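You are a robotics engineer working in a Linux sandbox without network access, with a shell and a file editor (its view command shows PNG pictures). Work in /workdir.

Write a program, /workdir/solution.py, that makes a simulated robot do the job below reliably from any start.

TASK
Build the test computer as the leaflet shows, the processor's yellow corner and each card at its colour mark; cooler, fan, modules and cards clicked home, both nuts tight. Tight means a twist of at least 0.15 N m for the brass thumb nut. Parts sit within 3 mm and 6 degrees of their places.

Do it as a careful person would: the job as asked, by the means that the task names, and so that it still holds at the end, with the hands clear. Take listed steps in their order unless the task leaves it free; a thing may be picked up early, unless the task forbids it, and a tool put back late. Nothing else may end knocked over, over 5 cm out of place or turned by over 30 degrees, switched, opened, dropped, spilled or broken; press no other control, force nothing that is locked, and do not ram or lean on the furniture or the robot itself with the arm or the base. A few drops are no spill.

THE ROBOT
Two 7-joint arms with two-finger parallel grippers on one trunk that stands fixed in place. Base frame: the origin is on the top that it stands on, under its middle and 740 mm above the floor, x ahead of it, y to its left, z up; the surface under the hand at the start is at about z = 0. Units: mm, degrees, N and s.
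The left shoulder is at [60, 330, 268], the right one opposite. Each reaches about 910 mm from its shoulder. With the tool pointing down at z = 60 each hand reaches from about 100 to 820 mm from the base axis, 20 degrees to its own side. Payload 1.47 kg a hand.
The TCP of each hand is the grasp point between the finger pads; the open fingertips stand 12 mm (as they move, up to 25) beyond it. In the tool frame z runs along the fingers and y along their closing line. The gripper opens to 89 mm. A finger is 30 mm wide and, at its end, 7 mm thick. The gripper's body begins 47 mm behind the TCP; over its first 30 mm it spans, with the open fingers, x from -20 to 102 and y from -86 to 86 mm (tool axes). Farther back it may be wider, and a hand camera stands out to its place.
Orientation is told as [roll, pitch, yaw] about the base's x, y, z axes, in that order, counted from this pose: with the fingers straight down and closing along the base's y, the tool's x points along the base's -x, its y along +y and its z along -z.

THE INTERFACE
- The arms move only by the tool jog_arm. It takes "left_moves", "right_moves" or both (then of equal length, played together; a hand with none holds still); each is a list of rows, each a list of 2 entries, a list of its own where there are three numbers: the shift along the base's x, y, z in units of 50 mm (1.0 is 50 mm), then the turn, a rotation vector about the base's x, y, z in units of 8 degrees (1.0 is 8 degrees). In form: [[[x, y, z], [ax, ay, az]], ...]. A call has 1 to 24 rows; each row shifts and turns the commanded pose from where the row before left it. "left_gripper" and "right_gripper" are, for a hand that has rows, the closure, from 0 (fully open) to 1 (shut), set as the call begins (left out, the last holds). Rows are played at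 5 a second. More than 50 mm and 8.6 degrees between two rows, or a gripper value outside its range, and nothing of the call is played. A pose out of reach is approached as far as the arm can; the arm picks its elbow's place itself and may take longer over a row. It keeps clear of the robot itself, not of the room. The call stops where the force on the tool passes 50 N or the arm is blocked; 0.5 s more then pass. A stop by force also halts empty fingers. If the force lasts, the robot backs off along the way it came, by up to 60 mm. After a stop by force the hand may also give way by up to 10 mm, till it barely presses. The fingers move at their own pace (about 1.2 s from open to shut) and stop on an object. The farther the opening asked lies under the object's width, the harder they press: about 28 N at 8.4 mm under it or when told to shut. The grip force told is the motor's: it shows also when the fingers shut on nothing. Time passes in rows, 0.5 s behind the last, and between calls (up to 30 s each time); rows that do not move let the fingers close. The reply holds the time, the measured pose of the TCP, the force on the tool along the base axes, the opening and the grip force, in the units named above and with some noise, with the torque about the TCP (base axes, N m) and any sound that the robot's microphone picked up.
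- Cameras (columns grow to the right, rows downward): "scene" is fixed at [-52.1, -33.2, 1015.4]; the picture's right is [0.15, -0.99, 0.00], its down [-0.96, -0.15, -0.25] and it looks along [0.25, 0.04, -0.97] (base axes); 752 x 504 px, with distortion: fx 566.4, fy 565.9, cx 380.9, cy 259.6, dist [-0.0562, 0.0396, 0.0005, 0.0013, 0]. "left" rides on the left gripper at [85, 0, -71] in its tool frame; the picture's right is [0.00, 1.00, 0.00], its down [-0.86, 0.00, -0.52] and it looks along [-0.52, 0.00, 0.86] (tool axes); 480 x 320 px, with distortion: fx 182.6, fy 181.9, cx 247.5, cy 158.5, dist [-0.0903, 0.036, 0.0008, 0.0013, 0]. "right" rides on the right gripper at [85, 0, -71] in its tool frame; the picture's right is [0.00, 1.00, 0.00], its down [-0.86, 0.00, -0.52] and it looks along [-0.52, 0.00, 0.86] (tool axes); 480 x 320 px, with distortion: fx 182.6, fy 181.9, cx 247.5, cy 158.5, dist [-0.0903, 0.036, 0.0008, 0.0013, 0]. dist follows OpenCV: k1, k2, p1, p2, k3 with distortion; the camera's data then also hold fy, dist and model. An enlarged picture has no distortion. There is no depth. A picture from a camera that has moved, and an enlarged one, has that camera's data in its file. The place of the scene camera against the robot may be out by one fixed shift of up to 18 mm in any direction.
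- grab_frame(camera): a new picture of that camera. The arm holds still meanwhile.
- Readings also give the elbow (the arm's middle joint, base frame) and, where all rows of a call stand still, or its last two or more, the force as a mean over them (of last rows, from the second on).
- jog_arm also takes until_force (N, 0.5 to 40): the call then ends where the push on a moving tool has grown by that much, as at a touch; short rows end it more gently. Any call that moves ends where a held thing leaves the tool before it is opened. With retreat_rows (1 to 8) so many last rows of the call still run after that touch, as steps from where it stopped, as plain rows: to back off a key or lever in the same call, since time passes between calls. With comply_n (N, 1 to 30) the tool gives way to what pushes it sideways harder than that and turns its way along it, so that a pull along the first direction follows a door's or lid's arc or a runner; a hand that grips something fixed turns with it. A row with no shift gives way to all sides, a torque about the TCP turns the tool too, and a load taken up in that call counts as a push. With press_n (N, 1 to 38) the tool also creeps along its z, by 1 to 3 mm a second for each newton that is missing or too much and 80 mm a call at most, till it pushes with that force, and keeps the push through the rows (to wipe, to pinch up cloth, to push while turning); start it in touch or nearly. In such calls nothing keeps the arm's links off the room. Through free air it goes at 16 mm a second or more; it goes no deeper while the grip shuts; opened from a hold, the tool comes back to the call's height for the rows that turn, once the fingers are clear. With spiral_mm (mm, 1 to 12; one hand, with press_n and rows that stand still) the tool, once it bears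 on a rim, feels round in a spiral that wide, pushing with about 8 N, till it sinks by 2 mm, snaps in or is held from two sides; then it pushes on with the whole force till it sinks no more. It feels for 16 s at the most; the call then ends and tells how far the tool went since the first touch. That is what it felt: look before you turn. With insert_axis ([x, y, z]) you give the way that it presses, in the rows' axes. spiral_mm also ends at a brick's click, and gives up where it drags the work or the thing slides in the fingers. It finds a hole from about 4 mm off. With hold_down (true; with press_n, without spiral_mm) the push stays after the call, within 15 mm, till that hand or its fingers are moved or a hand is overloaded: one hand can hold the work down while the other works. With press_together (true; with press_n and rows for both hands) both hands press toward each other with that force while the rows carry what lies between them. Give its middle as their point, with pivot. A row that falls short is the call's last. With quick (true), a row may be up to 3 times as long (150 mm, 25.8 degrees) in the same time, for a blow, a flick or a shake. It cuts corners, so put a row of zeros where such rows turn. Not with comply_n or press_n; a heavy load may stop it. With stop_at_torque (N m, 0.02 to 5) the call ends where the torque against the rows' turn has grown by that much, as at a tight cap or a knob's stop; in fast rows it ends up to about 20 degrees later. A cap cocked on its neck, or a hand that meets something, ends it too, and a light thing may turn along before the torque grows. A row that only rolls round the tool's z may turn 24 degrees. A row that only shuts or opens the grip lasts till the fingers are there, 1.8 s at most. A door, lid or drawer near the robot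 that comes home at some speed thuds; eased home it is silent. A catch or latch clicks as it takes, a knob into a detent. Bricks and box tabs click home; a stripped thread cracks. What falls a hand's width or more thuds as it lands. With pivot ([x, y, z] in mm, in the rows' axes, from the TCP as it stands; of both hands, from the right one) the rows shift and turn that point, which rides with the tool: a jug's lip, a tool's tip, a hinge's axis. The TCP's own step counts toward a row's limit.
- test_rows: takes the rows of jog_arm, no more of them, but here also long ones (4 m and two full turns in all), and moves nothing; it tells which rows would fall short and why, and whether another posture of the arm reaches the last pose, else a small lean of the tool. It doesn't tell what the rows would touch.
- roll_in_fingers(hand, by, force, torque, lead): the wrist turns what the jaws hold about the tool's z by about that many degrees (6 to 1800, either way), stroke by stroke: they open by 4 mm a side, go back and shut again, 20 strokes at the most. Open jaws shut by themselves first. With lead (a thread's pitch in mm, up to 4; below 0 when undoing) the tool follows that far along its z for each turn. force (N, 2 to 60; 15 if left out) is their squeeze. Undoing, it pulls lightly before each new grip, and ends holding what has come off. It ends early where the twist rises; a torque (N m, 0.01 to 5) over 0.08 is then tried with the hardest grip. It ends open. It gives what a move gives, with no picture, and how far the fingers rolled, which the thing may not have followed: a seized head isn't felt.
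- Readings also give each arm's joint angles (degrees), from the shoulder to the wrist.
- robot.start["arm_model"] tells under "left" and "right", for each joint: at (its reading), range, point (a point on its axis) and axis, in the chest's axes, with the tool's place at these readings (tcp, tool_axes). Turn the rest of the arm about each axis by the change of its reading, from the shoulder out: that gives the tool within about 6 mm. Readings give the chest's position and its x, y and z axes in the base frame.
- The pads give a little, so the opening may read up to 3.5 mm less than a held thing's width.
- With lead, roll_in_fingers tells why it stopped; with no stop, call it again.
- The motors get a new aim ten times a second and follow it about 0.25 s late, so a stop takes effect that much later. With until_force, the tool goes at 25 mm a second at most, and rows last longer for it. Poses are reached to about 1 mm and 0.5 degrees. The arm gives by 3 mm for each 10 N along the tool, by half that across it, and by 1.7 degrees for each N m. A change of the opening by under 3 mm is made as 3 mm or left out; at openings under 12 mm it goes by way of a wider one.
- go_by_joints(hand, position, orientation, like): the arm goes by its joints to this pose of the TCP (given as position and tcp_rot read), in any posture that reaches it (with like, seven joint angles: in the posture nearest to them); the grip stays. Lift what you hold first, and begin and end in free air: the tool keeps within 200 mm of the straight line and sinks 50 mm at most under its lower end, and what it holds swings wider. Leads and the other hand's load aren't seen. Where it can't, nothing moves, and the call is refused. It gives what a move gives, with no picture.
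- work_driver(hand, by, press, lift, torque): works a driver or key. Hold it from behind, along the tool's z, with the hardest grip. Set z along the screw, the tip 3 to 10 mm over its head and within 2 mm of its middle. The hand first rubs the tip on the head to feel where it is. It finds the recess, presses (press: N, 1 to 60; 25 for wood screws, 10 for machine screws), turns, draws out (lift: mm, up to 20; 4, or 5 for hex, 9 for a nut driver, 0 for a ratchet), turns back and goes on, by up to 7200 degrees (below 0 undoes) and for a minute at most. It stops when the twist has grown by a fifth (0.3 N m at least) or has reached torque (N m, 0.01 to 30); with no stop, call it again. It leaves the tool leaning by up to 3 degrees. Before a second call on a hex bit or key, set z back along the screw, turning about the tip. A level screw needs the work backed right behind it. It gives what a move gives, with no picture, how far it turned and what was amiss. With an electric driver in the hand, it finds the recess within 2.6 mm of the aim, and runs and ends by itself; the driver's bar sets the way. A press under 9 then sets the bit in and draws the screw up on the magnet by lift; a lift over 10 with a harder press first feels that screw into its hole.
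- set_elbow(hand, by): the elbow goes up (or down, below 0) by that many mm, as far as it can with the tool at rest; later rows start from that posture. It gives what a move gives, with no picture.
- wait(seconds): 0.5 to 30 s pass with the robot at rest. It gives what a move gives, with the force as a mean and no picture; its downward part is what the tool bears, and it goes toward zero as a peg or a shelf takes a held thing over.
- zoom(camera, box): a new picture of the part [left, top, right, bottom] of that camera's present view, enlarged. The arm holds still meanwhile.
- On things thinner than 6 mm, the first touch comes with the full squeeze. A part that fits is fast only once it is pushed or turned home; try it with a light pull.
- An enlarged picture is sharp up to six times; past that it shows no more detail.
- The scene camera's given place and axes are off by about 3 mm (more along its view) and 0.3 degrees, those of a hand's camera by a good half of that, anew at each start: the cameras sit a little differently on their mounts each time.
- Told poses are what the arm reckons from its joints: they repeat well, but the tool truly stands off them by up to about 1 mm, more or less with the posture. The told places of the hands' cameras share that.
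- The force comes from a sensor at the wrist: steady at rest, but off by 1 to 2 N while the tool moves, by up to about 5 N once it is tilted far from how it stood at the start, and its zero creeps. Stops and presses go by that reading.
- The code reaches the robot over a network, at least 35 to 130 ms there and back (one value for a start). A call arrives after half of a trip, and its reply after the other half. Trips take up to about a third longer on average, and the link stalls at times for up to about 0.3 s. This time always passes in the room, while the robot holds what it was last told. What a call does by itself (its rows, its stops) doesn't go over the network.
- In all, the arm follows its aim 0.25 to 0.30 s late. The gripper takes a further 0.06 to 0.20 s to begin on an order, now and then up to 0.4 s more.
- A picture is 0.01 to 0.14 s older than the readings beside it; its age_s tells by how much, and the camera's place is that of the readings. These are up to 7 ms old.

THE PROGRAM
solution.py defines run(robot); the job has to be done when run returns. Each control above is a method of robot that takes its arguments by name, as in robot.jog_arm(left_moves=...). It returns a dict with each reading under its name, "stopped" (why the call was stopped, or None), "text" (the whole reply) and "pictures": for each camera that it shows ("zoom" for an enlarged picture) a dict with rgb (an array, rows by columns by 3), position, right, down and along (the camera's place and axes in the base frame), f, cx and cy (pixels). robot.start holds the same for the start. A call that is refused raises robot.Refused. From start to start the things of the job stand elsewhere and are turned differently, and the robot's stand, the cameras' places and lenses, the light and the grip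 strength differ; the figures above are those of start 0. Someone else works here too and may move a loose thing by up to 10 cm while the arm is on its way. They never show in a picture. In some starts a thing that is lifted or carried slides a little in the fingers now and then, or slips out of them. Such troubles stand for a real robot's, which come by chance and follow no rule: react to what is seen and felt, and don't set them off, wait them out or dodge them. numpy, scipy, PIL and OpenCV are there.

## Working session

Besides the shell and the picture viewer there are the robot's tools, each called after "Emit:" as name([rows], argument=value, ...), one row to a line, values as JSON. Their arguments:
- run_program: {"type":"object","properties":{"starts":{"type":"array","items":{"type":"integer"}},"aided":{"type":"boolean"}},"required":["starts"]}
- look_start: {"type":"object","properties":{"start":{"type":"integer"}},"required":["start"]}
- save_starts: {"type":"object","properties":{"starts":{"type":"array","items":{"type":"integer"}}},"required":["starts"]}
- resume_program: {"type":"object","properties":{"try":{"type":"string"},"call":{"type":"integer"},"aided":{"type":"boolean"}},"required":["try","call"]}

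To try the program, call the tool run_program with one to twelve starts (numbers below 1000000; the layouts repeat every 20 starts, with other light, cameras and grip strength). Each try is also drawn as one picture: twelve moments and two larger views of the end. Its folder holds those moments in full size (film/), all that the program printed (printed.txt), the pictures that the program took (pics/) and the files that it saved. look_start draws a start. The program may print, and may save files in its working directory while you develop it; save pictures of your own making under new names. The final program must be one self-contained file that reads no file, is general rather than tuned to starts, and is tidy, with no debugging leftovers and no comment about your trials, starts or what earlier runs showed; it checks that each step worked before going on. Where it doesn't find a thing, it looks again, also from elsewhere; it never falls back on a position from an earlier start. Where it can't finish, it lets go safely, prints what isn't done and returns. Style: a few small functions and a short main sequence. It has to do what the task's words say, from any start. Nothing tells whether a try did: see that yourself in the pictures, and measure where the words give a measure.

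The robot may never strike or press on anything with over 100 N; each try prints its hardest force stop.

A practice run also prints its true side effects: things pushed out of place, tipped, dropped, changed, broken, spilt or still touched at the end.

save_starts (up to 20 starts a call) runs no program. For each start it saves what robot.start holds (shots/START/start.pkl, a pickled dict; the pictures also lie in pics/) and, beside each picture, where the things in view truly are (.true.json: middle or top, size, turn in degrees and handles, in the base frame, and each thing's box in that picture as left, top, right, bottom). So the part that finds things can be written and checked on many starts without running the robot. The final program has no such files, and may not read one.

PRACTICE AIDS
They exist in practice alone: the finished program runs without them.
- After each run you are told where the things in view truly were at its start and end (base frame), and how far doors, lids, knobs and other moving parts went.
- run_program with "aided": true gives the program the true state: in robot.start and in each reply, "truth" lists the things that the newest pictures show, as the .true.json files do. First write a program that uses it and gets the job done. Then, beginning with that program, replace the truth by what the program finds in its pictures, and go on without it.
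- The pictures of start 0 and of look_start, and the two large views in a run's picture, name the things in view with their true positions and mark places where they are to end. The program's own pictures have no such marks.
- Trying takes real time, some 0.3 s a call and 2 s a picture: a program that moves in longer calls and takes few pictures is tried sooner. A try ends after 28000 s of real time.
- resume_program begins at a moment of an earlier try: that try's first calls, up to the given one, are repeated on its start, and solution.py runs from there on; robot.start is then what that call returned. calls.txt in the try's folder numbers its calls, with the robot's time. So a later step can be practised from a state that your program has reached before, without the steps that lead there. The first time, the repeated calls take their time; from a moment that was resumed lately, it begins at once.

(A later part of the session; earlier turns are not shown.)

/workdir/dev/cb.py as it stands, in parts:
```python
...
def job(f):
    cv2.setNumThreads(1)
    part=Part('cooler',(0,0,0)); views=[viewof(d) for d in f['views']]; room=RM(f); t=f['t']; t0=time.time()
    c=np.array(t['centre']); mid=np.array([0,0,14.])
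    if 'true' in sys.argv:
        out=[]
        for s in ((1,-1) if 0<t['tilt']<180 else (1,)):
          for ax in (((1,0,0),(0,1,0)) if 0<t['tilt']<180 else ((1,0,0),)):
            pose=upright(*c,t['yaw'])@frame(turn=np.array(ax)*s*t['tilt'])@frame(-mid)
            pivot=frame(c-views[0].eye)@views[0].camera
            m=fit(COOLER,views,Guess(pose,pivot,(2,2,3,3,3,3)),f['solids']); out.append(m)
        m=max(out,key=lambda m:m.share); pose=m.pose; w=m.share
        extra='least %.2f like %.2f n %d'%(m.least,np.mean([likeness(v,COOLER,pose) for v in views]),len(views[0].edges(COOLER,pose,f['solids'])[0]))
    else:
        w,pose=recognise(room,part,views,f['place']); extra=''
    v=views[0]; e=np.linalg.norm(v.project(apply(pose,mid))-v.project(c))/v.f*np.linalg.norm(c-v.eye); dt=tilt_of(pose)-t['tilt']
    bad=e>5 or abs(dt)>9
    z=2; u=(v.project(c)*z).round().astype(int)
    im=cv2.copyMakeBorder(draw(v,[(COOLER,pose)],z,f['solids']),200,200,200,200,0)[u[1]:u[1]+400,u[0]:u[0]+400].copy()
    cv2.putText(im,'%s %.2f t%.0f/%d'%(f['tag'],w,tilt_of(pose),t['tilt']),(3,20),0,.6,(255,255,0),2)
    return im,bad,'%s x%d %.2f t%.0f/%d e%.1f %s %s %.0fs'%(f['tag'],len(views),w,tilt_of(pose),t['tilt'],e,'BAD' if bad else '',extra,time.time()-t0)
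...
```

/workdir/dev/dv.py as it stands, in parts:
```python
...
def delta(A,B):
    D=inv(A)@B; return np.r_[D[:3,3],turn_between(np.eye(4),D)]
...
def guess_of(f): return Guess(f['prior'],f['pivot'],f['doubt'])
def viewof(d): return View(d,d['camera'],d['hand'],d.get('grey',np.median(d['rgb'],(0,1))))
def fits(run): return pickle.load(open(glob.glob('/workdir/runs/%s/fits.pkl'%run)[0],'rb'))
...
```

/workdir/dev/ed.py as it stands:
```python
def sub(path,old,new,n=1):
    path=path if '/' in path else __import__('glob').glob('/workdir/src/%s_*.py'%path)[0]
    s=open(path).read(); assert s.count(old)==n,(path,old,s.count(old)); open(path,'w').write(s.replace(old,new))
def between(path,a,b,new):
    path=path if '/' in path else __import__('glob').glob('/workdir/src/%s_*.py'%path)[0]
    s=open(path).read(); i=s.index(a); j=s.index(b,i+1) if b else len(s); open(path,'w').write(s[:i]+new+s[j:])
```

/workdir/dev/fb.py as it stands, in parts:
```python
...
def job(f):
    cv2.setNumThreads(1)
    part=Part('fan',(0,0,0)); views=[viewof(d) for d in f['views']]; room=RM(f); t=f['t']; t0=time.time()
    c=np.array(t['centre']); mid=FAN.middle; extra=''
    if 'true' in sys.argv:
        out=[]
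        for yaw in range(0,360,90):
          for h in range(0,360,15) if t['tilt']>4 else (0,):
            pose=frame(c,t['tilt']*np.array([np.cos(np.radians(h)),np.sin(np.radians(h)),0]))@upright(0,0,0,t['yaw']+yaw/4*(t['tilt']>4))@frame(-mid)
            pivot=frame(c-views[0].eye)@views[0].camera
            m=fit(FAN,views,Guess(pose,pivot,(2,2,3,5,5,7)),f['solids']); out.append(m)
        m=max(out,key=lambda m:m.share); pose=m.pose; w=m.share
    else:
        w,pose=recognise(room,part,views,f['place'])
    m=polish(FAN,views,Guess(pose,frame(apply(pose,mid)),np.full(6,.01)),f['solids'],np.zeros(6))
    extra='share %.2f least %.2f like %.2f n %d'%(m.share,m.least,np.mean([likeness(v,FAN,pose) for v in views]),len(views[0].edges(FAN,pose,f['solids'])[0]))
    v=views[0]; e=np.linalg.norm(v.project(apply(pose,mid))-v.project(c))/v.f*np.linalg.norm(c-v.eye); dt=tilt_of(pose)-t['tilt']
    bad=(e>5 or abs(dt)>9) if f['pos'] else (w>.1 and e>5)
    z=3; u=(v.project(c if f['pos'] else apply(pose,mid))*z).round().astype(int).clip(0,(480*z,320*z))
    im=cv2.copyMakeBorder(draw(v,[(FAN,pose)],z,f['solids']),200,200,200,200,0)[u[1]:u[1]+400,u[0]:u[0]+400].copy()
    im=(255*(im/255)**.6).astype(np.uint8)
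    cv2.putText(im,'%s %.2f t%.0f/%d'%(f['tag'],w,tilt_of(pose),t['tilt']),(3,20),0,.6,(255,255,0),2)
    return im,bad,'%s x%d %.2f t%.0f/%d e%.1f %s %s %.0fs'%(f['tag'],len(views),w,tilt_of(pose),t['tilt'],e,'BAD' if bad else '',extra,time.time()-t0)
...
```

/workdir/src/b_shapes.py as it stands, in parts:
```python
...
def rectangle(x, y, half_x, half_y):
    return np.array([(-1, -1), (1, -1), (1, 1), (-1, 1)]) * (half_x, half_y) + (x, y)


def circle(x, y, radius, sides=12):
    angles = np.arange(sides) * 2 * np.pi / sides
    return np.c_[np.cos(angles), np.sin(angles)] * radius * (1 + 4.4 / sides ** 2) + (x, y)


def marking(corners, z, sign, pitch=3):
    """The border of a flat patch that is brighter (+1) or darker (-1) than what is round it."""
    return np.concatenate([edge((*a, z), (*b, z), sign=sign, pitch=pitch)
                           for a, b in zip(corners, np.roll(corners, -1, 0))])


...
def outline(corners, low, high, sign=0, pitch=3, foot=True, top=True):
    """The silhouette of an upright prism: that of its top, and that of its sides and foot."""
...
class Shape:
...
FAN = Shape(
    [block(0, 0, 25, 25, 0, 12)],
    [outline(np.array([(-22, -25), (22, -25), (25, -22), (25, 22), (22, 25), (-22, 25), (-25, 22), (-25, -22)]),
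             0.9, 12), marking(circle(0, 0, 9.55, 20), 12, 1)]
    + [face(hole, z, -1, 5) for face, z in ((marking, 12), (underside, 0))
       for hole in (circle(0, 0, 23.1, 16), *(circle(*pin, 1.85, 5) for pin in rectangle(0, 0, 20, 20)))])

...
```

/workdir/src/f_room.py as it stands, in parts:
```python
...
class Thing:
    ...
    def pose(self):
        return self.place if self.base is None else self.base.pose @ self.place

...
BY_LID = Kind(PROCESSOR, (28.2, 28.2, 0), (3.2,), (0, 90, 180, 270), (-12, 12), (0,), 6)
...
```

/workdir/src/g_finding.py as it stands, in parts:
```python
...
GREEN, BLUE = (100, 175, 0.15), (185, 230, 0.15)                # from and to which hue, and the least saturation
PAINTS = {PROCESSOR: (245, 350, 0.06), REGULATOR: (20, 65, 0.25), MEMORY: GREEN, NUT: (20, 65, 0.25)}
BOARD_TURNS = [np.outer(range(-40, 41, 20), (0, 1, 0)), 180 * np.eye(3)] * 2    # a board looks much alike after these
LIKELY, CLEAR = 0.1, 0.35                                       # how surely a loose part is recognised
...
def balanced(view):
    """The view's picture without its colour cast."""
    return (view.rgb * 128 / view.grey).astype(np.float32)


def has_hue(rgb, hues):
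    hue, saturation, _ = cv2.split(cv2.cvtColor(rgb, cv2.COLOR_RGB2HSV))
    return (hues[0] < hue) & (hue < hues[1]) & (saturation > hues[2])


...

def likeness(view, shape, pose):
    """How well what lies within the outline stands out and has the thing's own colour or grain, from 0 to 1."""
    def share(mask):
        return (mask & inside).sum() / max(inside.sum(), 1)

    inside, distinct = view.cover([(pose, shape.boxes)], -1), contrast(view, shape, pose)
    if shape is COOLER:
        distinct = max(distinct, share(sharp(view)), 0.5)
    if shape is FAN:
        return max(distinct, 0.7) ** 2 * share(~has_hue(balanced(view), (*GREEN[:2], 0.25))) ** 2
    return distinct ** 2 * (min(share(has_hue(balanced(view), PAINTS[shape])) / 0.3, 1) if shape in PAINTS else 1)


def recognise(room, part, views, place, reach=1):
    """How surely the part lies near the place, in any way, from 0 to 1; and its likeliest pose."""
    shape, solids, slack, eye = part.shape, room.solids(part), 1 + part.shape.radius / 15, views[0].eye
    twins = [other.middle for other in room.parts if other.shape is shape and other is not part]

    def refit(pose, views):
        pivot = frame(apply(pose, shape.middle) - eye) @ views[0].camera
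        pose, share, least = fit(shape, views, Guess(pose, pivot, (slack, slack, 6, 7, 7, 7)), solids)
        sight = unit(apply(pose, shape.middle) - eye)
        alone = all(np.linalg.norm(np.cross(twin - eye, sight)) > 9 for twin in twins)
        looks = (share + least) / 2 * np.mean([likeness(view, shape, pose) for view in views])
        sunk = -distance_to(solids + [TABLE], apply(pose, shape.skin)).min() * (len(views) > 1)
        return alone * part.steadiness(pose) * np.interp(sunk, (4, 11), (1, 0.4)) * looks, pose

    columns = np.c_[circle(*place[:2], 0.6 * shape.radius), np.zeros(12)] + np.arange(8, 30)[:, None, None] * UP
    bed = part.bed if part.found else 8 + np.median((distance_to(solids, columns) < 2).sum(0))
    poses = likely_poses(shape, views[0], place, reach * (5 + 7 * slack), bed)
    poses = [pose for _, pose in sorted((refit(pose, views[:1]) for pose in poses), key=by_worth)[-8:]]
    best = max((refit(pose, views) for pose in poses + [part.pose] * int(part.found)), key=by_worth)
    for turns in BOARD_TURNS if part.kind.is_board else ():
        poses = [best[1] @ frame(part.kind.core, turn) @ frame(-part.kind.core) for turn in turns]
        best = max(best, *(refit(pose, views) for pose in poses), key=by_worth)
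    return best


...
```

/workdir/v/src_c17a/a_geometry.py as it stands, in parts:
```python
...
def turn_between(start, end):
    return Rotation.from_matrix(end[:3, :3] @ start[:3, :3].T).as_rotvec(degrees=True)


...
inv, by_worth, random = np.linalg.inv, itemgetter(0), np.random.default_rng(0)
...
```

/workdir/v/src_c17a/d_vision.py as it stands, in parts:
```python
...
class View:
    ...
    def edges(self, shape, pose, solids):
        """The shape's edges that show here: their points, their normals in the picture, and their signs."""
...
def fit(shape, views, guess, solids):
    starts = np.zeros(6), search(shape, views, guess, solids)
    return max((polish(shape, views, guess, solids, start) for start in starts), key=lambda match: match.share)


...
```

View /workdir/v/a.png

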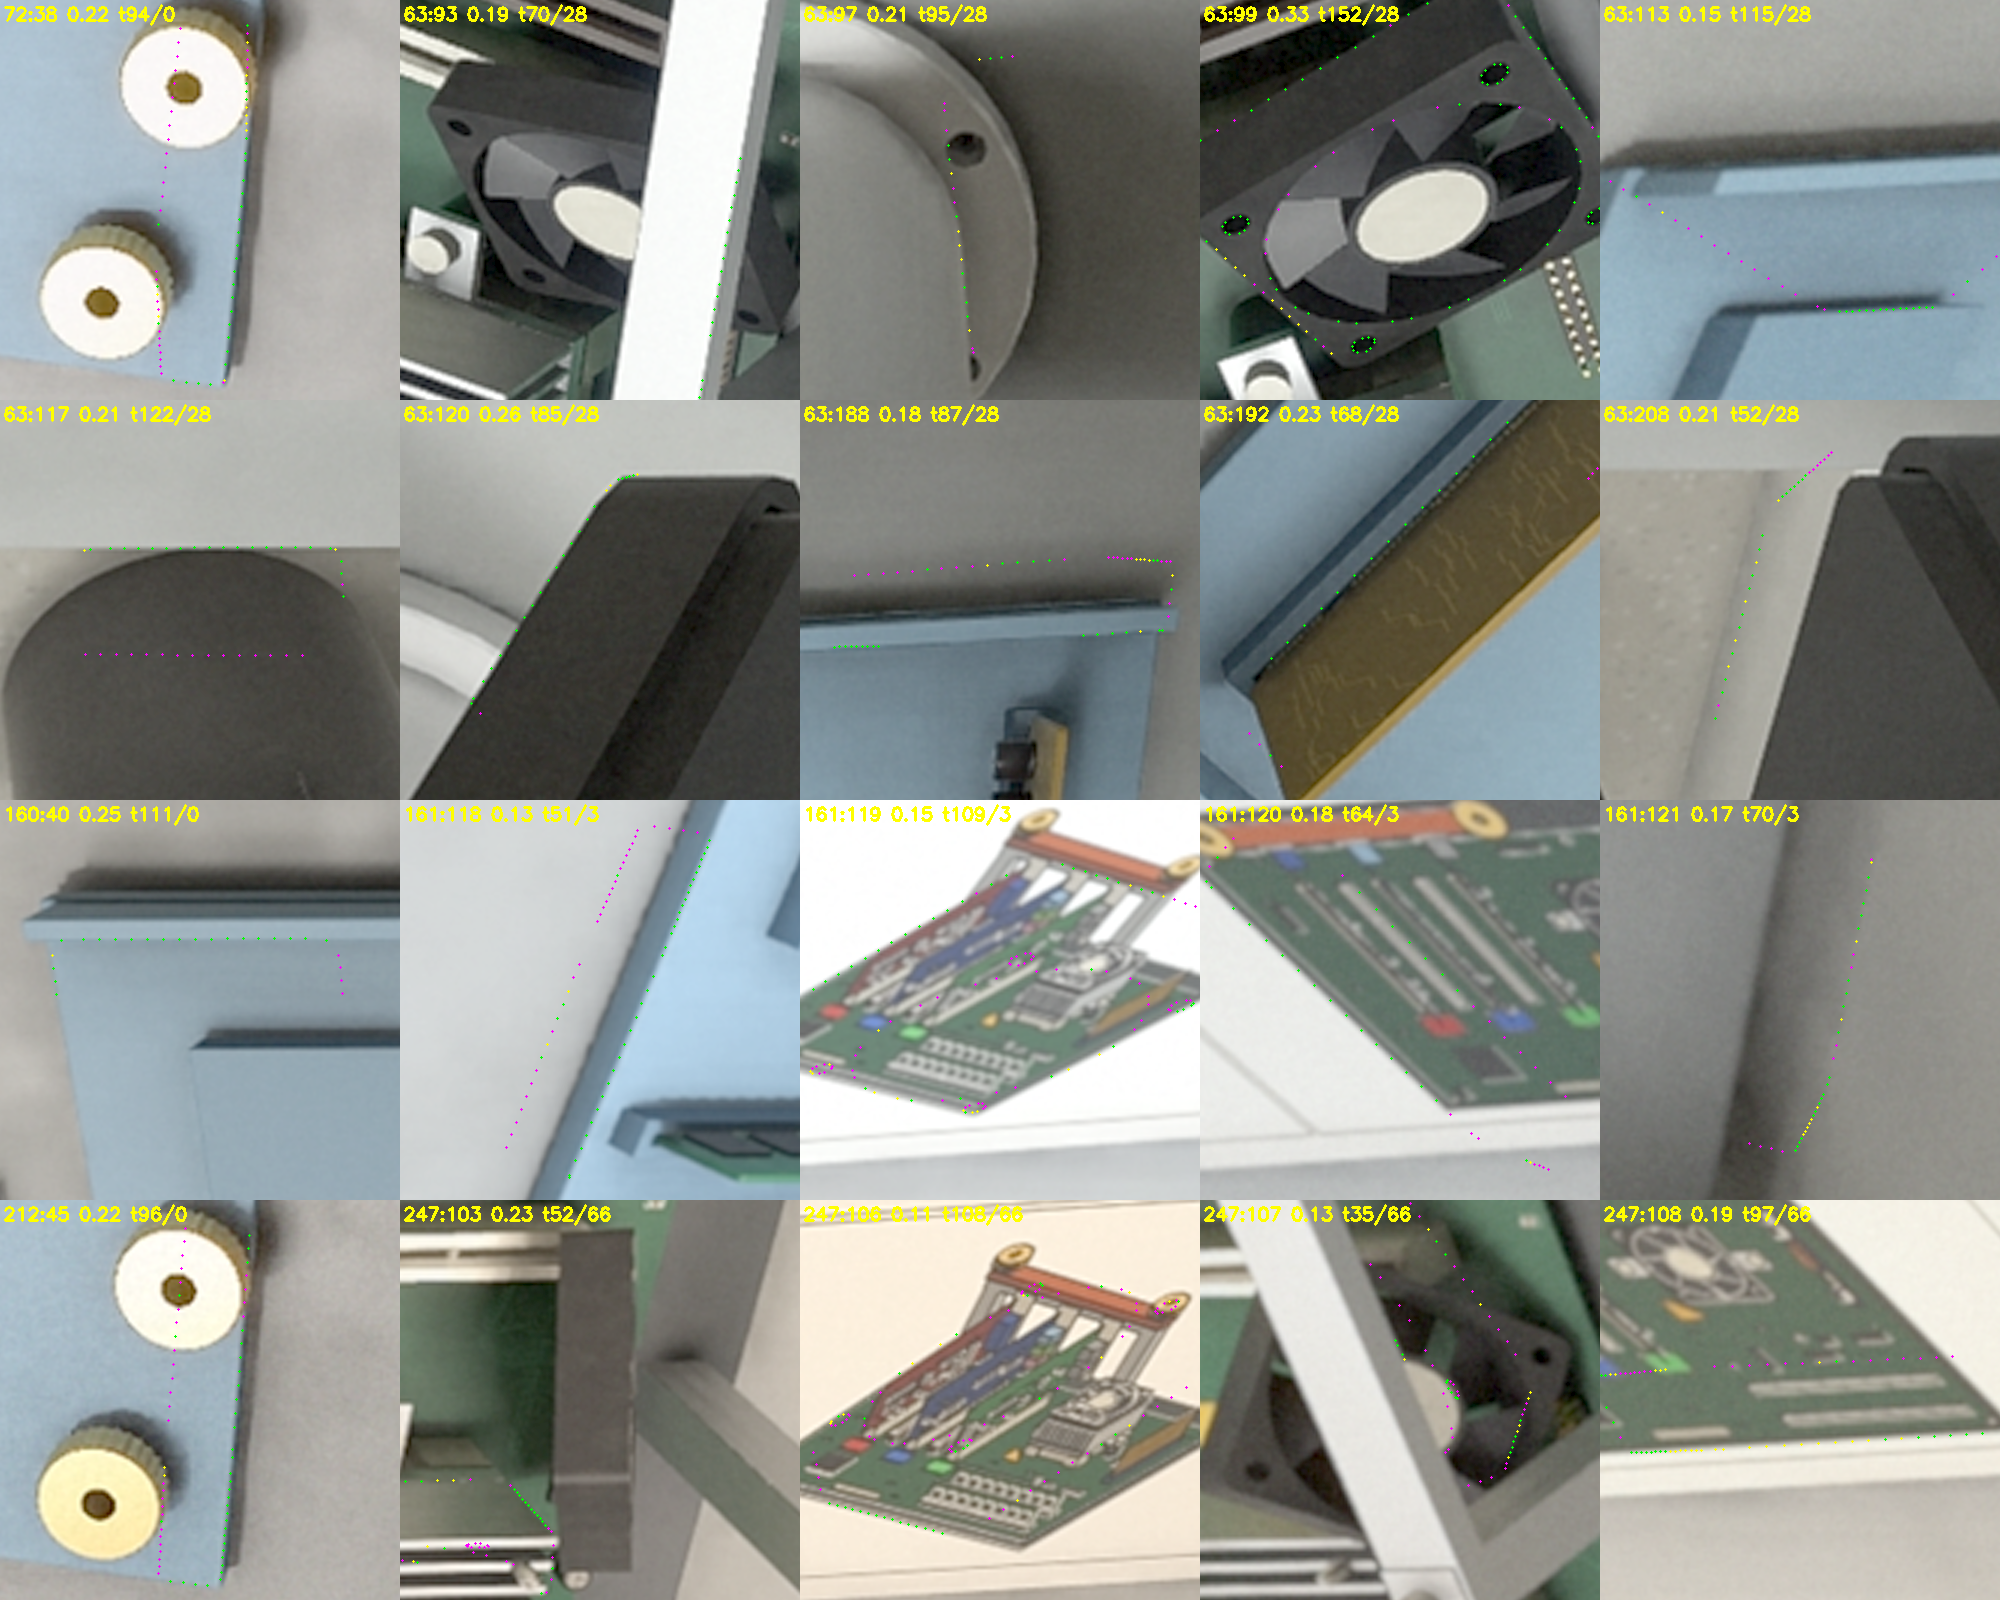

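```bash
cd /workdir; export PYTHONPATH=$PYTHONPATH:dev; python3 - <<'E'
from ed import *
sub('g',"""        return max(distinct, 0.7) ** 2 * share(~has_hue(balanced(view), (*GREEN[:2], 0.25))) ** 2
""","""        rgb = balanced(view)
        distinct = max(distinct, 0.8) * min(share((rgb.max(2) < 100) & (np.ptp(rgb, axis=2) < 6 + rgb.max(2) / 7)) / 0.75, 1)
""")
sub('g',"for turns in BOARD_TURNS if part.kind.is_board else ():","for turns in FLAT_TURNS if part.kind.is_board else FLAT_TURNS[1:2] * (shape is FAN):")
sub('g',"BOARD_TURNS = [np.outer(range(-40, 41, 20), (0, 1, 0)), 180 * np.eye(3)] * 2    # a board looks much alike after these","FLAT_TURNS = [np.outer(range(-40, 41, 20), (0, 1, 0)), 180 * np.eye(3)] * 2    # a flat part looks much alike after these")
E
time python3 dev/fb.py hard neg easy
```

```text
40:42 x1 0.81 t2/0 e3.2  share 0.93 least 0.86 like 0.90 n 186 13s
41:88 x1 0.53 t23/23 e3.7  share 0.86 least 0.80 like 0.64 n 177 13s
41:89 x2 0.55 t22/23 e2.2  share 0.86 least 0.80 like 0.65 n 170 17s
41:66 x2 0.74 t0/0 e2.0  share 0.96 least 0.93 like 0.78 n 186 17s
72:38 x1 0.01 t97/0 e365.2  share 0.47 least 0.31 like 0.02 n 53 13s
61:38 x1 0.84 t1/0 e4.6  share 0.98 least 0.93 like 0.89 n 181 14s
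63:93 x1 0.24 t124/28 e63.0 BAD share 0.64 least 0.28 like 0.58 n 36 11s
63:95 x1 0.09 t27/28 e3.3  share 0.73 least 0.67 like 0.15 n 179 13s
63:97 x1 0.29 t104/28 e432.9 BAD share 0.74 least 0.28 like 0.64 n 38 11s
63:99 x2 0.26 t152/28 e2.2 BAD share 0.83 least 0.78 like 0.38 n 121 16s
63:113 x1 0.06 t89/28 e436.1  share 0.54 least 0.00 like 0.25 n 70 12s
63:117 x1 0.27 t122/28 e232.9 BAD share 0.58 least 0.41 like 0.64 n 38 12s
63:120 x1 0.27 t84/28 e262.6 BAD share 0.33 least 0.05 like 0.64 n 67 7s
63:188 x1 0.13 t88/28 e419.2 BAD share 0.57 least 0.16 like 0.41 n 68 13s
63:192 x2 0.02 t72/28 e511.5  share 0.49 least 0.41 like 0.06 n 62 14s
63:208 x1 0.21 t24/28 e298.1 BAD share 0.67 least 0.01 like 0.64 n 27 8s
136:73 x1 0.59 t6/6 e1.0  share 0.97 least 0.93 like 0.63 n 178 13s
140:93 x2 0.69 t0/0 e1.0  share 0.92 least 0.84 like 0.78 n 180 17s
160:40 x1 0.11 t80/0 e122.9 BAD share 0.84 least 0.15 like 0.25 n 38 12s
161:39 x1 0.78 t2/0 e0.8  share 0.90 least 0.80 like 0.92 n 181 13s
161:114 x1 0.57 t2/3 e1.8  share 0.91 least 0.85 like 0.64 n 182 13s
161:117 x1 0.49 t2/3 e0.8  share 0.81 least 0.72 like 0.64 n 186 13s
161:118 x1 0.00 t51/3 e166.9  share 0.60 least 0.00 like 0.02 n 68 12s
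161:119 x1 0.06 t100/3 e267.1  share 0.86 least 0.17 like 0.15 n 36 14s
161:120 x1 0.18 t77/3 e317.0 BAD share 0.44 least 0.20 like 0.64 n 68 13s
161:121 x1 0.24 t119/3 e830.3 BAD share 0.74 least 0.10 like 0.64 n 38 12s
161:122 x2 0.51 t3/3 e0.6  share 0.81 least 0.79 like 0.64 n 179 17s
212:45 x1 0.01 t90/0 e356.4  share 0.51 least 0.43 like 0.02 n 68 11s
221:45 x1 0.77 t1/0 e0.9  share 0.98 least 0.93 like 0.81 n 181 14s
247:103 x1 0.26 t56/66 e64.8 BAD share 0.62 least 0.35 like 0.62 n 34 10s
247:106 x1 0.13 t114/66 e418.9 BAD share 0.40 least 0.22 like 0.50 n 106 13s
247:107 x1 0.21 t6/66 e17.3 BAD share 0.36 least 0.32 like 0.61 n 72 10s
247:108 x1 0.32 t101/66 e461.1 BAD share 0.74 least 0.42 like 0.64 n 38 12s
247:110 x1 0.14 t109/66 e51.7 BAD share 0.76 least 0.26 like 0.31 n 24 10s
247:158 x2 0.27 t81/66 e52.4 BAD share 0.67 least 0.41 like 0.55 n 46 12s
251:103 x2 0.74 t0/0 e1.2  share 0.98 least 0.97 like 0.76 n 180 17s
bad 16 of 36
real	3m57.188s
user	7m4.024s
sys	0m23.694s
```

```bash
cd /workdir; export PYTHONPATH=$PYTHONPATH:dev; python3 - <<'E'
from ed import *
sub('g',"""        rgb = balanced(view)
        distinct = max(distinct, 0.8) * min(share((rgb.max(2) < 100) & (np.ptp(rgb, axis=2) < 6 + rgb.max(2) / 7)) / 0.75, 1)
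""","""        distinct = max(distinct, 0.75) * min(len(view.edges(shape, pose, solids)[0]) / 170, 1) ** 0.75
""")
sub('g',"    if shape is FAN:\n","    if shape is FAN:    # seen edge on or half hidden, it is like any dark bar\n")
sub('g',"def likeness(view, shape, pose):","def likeness(view, shape, pose, solids):")
sub('g',"likeness(view, shape, pose) for","likeness(view, shape, pose, solids) for")
E
sed -i 's/likeness(v,FAN,pose)/likeness(v,FAN,pose,f["solids"])/' dev/fb.py; sed -i 's/likeness(v,COOLER,pose)/likeness(v,COOLER,pose,f["solids"])/' dev/cb.py
time python3 dev/fb.py hard 63:97 63:117 63:120 161:121 247:108 247:106 72:38 161:119 247:110 40:42
```

```text
40:42 x1 0.81 t2/0 e3.2  share 0.93 least 0.86 like 0.90 n 186 12s
41:88 x1 0.47 t23/23 e3.7  share 0.86 least 0.80 like 0.56 n 177 12s
41:89 x2 0.51 t22/23 e2.2  share 0.86 least 0.80 like 0.61 n 170 15s
40:42 x1 0.81 t1/0 e3.2  share 0.95 least 0.87 like 0.88 n 186 12s
72:38 x1 0.15 t24/0 e355.5 BAD share 0.29 least 0.26 like 0.56 n 181 12s
63:93 x1 0.13 t54/28 e48.8 BAD share 0.30 least 0.19 like 0.56 n 180 11s
63:95 x1 0.34 t27/28 e3.3  share 0.73 least 0.67 like 0.56 n 179 12s
63:97 x1 0.13 t85/28 e430.7 BAD share 0.30 least 0.23 like 0.56 n 174 11s
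63:99 x2 0.32 t27/28 e2.3  share 0.82 least 0.76 like 0.48 n 179 14s
63:117 x1 0.10 t119/28 e233.3 BAD share 0.24 least 0.19 like 0.56 n 178 12s
63:120 x1 0.02 t78/28 e254.3  share 0.40 least 0.11 like 0.09 n 50 6s
161:114 x1 0.50 t3/3 e1.8  share 0.92 least 0.86 like 0.56 n 181 12s
161:117 x1 0.43 t2/3 e0.8  share 0.81 least 0.72 like 0.56 n 186 13s
161:119 x1 0.14 t73/3 e277.1 BAD share 0.35 least 0.26 like 0.56 n 180 12s
161:121 x1 0.10 t104/3 e831.8  share 0.28 least 0.11 like 0.56 n 174 11s
161:122 x2 0.46 t3/3 e0.6  share 0.82 least 0.79 like 0.56 n 179 15s
247:103 x1 0.16 t27/66 e39.8 BAD share 0.37 least 0.29 like 0.56 n 180 10s
247:106 x1 0.14 t73/66 e434.9 BAD share 0.35 least 0.22 like 0.56 n 180 12s
247:107 x1 0.12 t110/66 e41.8 BAD share 0.26 least 0.24 like 0.56 n 180 10s
247:108 x1 0.14 t62/66 e478.5 BAD share 0.33 least 0.23 like 0.56 n 180 12s
247:110 x1 0.10 t101/66 e69.5 BAD share 0.44 least 0.32 like 0.29 n 110 9s
247:158 x2 0.11 t65/66 e51.4 BAD share 0.24 least 0.22 like 0.56 n 180 13s
bad 11 of 22
real	2m17.880s
user	4m2.749s
sys	0m8.936s
```

```bash
cd /workdir; export PYTHONPATH=$PYTHONPATH:dev; sed -i 's/max(distinct, 0.75) \* min(len/max(distinct, 0.65) * min(len/' src/g_finding.py; sed -i "s/recognise(room,part,views,f\['place'\])/recognise(room,part,views,f['place'],2.3 if 'wide' in sys.argv else 1)/" dev/fb.py; python3 dev/fb.py 247:158 247:107 63:93 247:103 wide; cat > dev/fh.py <<'E'
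from dv import *
for run in sorted(glob.glob('runs/058_*'))[:12]:
    F=fits(run[5:]); out=[]
    for f in F:
        if f['name']=='FAN' and 'prior' in f:
            m=fit(FAN,[viewof(d) for d in f['views']],guess_of(f),f['solids']); d=delta(f['pose'],m.pose)
            out.append('%.2f>%.2f %s'%(f['share'],m.share,' '.join('%.1f'%x for x in d)))
    print(run[-3:],' | '.join(out))
E
python3 dev/fh.py
```

```text
63:93 x1 0.08 t59/28 e55.4 BAD share 0.42 least 0.15 like 0.32 n 141 34s
247:103 x1 0.12 t1/66 e89.3 BAD share 0.35 least 0.24 like 0.42 n 186 34s
247:107 x1 0.07 t34/66 e40.5 BAD share 0.28 least 0.25 like 0.28 n 130 34s
247:158 x2 0.07 t10/66 e36.1 BAD share 0.23 least 0.10 like 0.41 n 174 37s
bad 4 of 4
209 0.83>0.98 0.0 0.0 0.0 0.0 -0.0 0.0 | 0.73>0.90 0.0 -0.0 0.0 -0.0 0.0 0.0 | 0.79>0.75 -0.1 -0.3 0.0 0.0 0.0 0.1 | 0.74>0.62 0.0 0.6 0.6 0.3 0.0 0.0 | 0.75>0.65 0.0 0.1 0.1 0.0 0.0 0.0 | 0.75>0.65 0.0 0.0 0.1 0.0 -0.0 -0.0 | 0.73>0.69 0.0 0.1 0.2 0.1 -0.0 0.0 | 0.73>0.69 0.0 0.2 0.3 0.2 -0.0 0.0 | 0.73>0.69 0.0 0.3 0.3 0.2 -0.0 0.0
212 0.07>0.09 0.2 0.8 -0.0 -0.0 0.0 -0.6 | 0.10>0.09 -1.2 0.0 -0.0 -0.0 -0.0 0.2 | 0.91>0.93 0.1 0.0 0.0 0.0 -0.0 0.0 | 0.62>0.67 0.5 -0.1 -1.6 -0.1 0.0 -0.0 | 0.73>0.61 -0.3 0.0 0.4 0.0 0.3 0.0 | 0.78>0.68 0.2 0.0 -0.0 -0.0 0.2 0.0 | 0.78>0.68 0.2 0.0 -0.1 -0.0 0.2 0.0 | 0.79>0.80 -0.2 0.0 0.4 0.0 0.5 -0.0
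213 0.69>0.90 0.0 0.1 0.0 -0.0 0.0 -0.0 | 0.78>0.93 0.0 0.1 0.0 -0.0 0.0 -0.1 | 0.66>0.71 0.0 0.0 0.0 -0.0 -0.0 -0.1 | 0.68>0.63 0.0 0.1 0.1 0.0 0.0 -0.0 | 0.67>0.62 0.0 0.0 0.1 -0.1 0.0 -0.0 | 0.67>0.62 0.0 0.0 0.1 -0.1 0.0 -0.0 | 0.85>0.69 0.0 -0.2 0.0 0.3 0.0 -0.0
214 0.70>0.97 -0.0 0.0 -0.0 0.0 -0.0 -0.0 | 0.86>0.96 -0.0 -0.1 -0.0 0.0 0.0 0.0 | 0.90>0.91 -0.0 -0.1 0.1 0.0 -0.0 0.0 | 0.73>0.64 -0.0 0.3 0.3 0.2 0.0 0.0 | 0.80>0.66 -0.0 0.3 0.3 0.1 0.0 0.0 | 0.87>0.69 0.0 0.1 0.1 0.0 -0.0 0.0
215 0.66>0.89 -0.0 0.0 0.0 0.0 0.0 -0.0 | 0.96>0.97 0.0 -0.0 0.0 0.0 -0.0 -0.0 | 0.71>0.65 0.1 -0.1 -0.0 -0.0 0.0 -0.0 | 0.75>0.65 -0.2 -0.1 0.4 -0.0 0.6 0.0 | 0.77>0.59 -0.1 -0.1 0.3 -0.0 0.7 0.0 | 0.75>0.58 -0.0 -0.1 0.2 -0.0 0.8 0.0 | 0.79>0.77 -0.2 -0.0 0.3 0.0 0.4 0.0
216 0.67>0.88 -0.0 0.0 0.0 0.0 0.0 0.0 | 0.96>0.96 0.0 -0.0 0.0 -0.0 -0.0 0.0 | 0.89>0.84 0.1 -0.0 -0.0 -0.0 -0.0 -0.0 | 0.71>0.67 -0.9 0.0 0.9 0.0 0.5 -0.0 | 0.76>0.67 -1.3 0.1 1.3 0.0 0.7 -0.0 | 0.76>0.62 -0.4 0.0 0.5 0.0 0.2 -0.0 | 0.75>0.74 -0.3 0.0 0.4 0.0 0.3 -0.0 | 0.74>0.72 -0.8 0.0 0.8 0.0 0.6 -0.0 | 0.74>0.73 -0.9 0.0 0.9 0.0 0.7 -0.0
217 0.69>0.89 -0.0 0.0 0.0 -0.0 0.0 0.1 | 0.80>0.90 -0.0 -0.0 0.0 -0.0 0.0 0.0 | 0.84>0.80 -0.1 -0.1 0.0 0.0 0.0 0.0 | 0.78>0.65 0.0 0.2 0.2 0.1 -0.0 0.0 | 0.76>0.69 0.0 0.4 0.3 0.1 0.0 0.0
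218 0.68>0.88 -0.0 0.0 -0.0 0.0 -0.0 -0.2 | 0.96>0.97 0.1 -0.0 0.0 0.0 0.0 -0.0 | 0.89>0.87 0.1 -0.0 0.0 0.0 0.0 -0.0 | 0.79>0.65 -0.3 -0.0 0.3 0.0 0.2 -0.0 | 0.76>0.72 -0.0 -0.0 0.2 0.0 0.5 -0.0
219 0.66>0.88 -0.0 0.0 0.0 0.0 0.0 -0.0 | 0.96>0.97 0.1 -0.0 0.0 -0.0 -0.0 -0.0 | 0.90>0.82 0.1 -0.0 -0.0 -0.0 -0.0 -0.0 | 0.80>0.66 -0.4 -0.0 0.5 -0.0 0.5 -0.0 | 0.83>0.79 -0.4 -0.0 0.5 0.0 0.4 -0.0
220 0.09>0.06 1.9 -0.4 -0.0 0.0 0.0 0.0 | 0.02>0.03 0.2 -0.4 0.0 -0.0 -0.0 0.5 | 0.85>0.96 -0.0 0.0 0.0 0.0 0.0 -0.1 | 0.92>0.90 0.0 -0.1 0.2 -0.1 -0.0 0.0 | 0.68>0.61 0.0 -0.2 0.2 -0.1 -0.0 0.0 | 0.85>0.69 0.0 -0.1 0.2 -0.2 -0.0 -0.0 | 0.76>0.69 0.0 -0.1 0.1 -0.2 -0.0 0.0
221 0.07>0.05 0.2 0.0 0.0 -0.0 0.0 -0.0 | 0.17>0.02 -7.2 7.9 -0.1 -0.0 -0.0 0.2 | 0.94>0.96 0.1 -0.0 -0.0 0.0 0.0 0.0 | 0.94>0.85 0.2 0.0 -0.0 -0.1 0.1 -0.0 | 0.71>0.61 -0.4 -0.0 0.4 0.0 0.3 0.0 | 0.71>0.62 -0.5 -0.0 0.5 0.0 0.4 0.0 | 0.71>0.61 -1.0 0.0 1.0 0.0 0.6 0.0 | 0.72>0.69 -0.4 -0.0 0.4 -0.0 0.2 0.0 | 0.72>0.74 -1.2 -0.0 1.2 0.0 0.7 0.0 | 0.72>0.73 -1.2 -0.0 1.2 0.0 0.8 -0.0
222 0.41>0.98 -2.6 -3.0 0.0 -0.0 0.0 -0.5 | 0.89>0.93 0.1 0.0 0.0 0.0 -0.0 -0.1 | 0.80>0.76 0.2 -0.1 0.0 0.0 -0.0 -0.0 | 0.82>0.64 -0.0 0.0 0.1 -0.0 0.1 0.0 | 0.77>0.78 0.1 0.0 0.0 0.0 0.3 -0.0
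```

```bash
cd /workdir; export PYTHONPATH=$PYTHONPATH:dev; cat > dev/fh.py <<'E'
from dv import *
oct=np.array([(-22, -25), (22, -25), (25, -22), (25, 22), (22, 25), (-22, 25), (-25, 22), (-25, -22)])
def fan(sign,ring,holes):
    return Shape(FAN.boxes,[outline(oct,0.9,12,sign),marking(circle(0,0,9.55,20),12,1)]+[marking(circle(0,0,ring,16),12,-1,5) for _ in range(ring>0)]+[marking(circle(*p,1.85,5),12,-1,5) for p in rectangle(0,0,20,20) if holes])
M={'old':fan(-1,0,0),'unsigned':fan(0,0,0),'holes':fan(0,0,1),'r23.1':fan(0,23.1,1),'r23.4':fan(0,23.4,1)}
S=[]
for run in sorted(glob.glob('runs/058_*'))+sorted(glob.glob('runs/059_*')):
    F=[f for f in fits(run[5:]) if f['name']=='FAN' and 'prior' in f and abs(f['doubt'][0]-1.5)<1e-6 and f['doubt'][1]<.4]
    if F: S.append((F[0],F[-1]))
for name,shape in M.items():
    R=[]
    for a,b in S:
        m=fit(shape,[viewof(d) for d in a['views']],guess_of(a),[]); D=inv(a['pivot'])@m.pose@inv(a['prior'])@a['pivot']
        R.append(np.r_[m.share,D[:3,3],turn_between(np.eye(4),D)[1]])
    R=np.array(R); print(name,len(R),'med',np.median(R,0),'mad',np.median(abs(R-np.median(R,0)),0)*1.48)
E
python3 dev/fh.py; for r in runs/058_*; do awk '/^== 2/,/^== 3/' $r/printed.txt | grep "\* touch\|\* press" | cut -c1-40 | tr '\n' ' '; echo; done
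```

```text
old 13 med [ 0.74 -0.1  -0.06  0.61 -1.  ] mad [0.06 0.49 0.05 0.37 0.23]
unsigned 13 med [ 0.76 -0.04 -0.07  0.49 -0.95] mad [0.06 0.46 0.05 0.39 0.22]
holes 13 med [ 0.69  0.22 -0.07  0.2  -0.7 ] mad [0.04 0.44 0.04 0.4  0.17]
r23.1 13 med [ 0.64  0.18 -0.07  0.2  -0.62] mad [0.02 0.4  0.04 0.31 0.14]
r23.4 13 med [ 0.64  0.2  -0.07  0.2  -0.62] mad [0.01 0.47 0.03 0.33 0.12]
  * touch 4.98   * pressed [-0.73  0.19 -2.99] [3.5 0.8   * press 1 [-0.99  0.29  0.61] 
  * touch 6.69   * pressed [-1.67 -0.1  -1.63] [1.4 2.6   * press 1 [-0.84 -0.    0.79] 
  * touch 0.4   * press 1 [0.63 0.67 1.01] 
  * touch 5.82   * pressed [-1.22  0.05 -1.55] [1.6 2.6   * press 1 [-0.73 -0.53  0.39] 
  * touch 5.43   * pressed [-0.99 -0.27 -1.05] [1.7 0.8   * press 1 [-0.63  0.04  0.56] 
  * touch 0.83   * press 1 [-0.67 -0.04  0.66] 
  * touch 5.16   * pressed [-0.75 -0.01 -3.29] [-0.4  2   * press 1 [0.13 0.13 0.83] 
  * touch 1.44   * press 1 [-0.3  -0.04  0.16] 
  * touch 6.16   * pressed [-1.54  0.53 -0.69] [1.9 2.2   * press 1 [-0.97  0.62  0.82] 
  * touch 6.54   * pressed [-0.98 -0.74 -2.66] [ 0.6 -4   * press 1 [-1.05 -0.74  0.73] 
  * touch 1.24   * press 1 [-0.82  0.05  0.44] 
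  * touch 1.29   * press 1 [-0.04 -0.46  0.51] 
```

```bash
cd /workdir; sed -i 's/circle(0, 0, 23.1, 16)/circle(0, 0, 23.2, 16)/' src/b_shapes.py
python3 dev/build.py dev/log.py dev/x7.py PATIENCE=5 "PLANS={0:{0:'t0.99',9:'x',10:'x',11:'t0.5'},3:{0:'t0.3'},5:{0:'t0.95'},6:{0:'t0.15',9:'x',10:'l50',11:'x'},13:{0:'t0.99',9:'t0.6',10:'x',11:'x'},8:{0:'t0.97'},7:{0:'x',1:'x',2:'t0.9'},11:{0:'x',1:'x',2:'t0.97'}}"
```

```text
2137 lines
```

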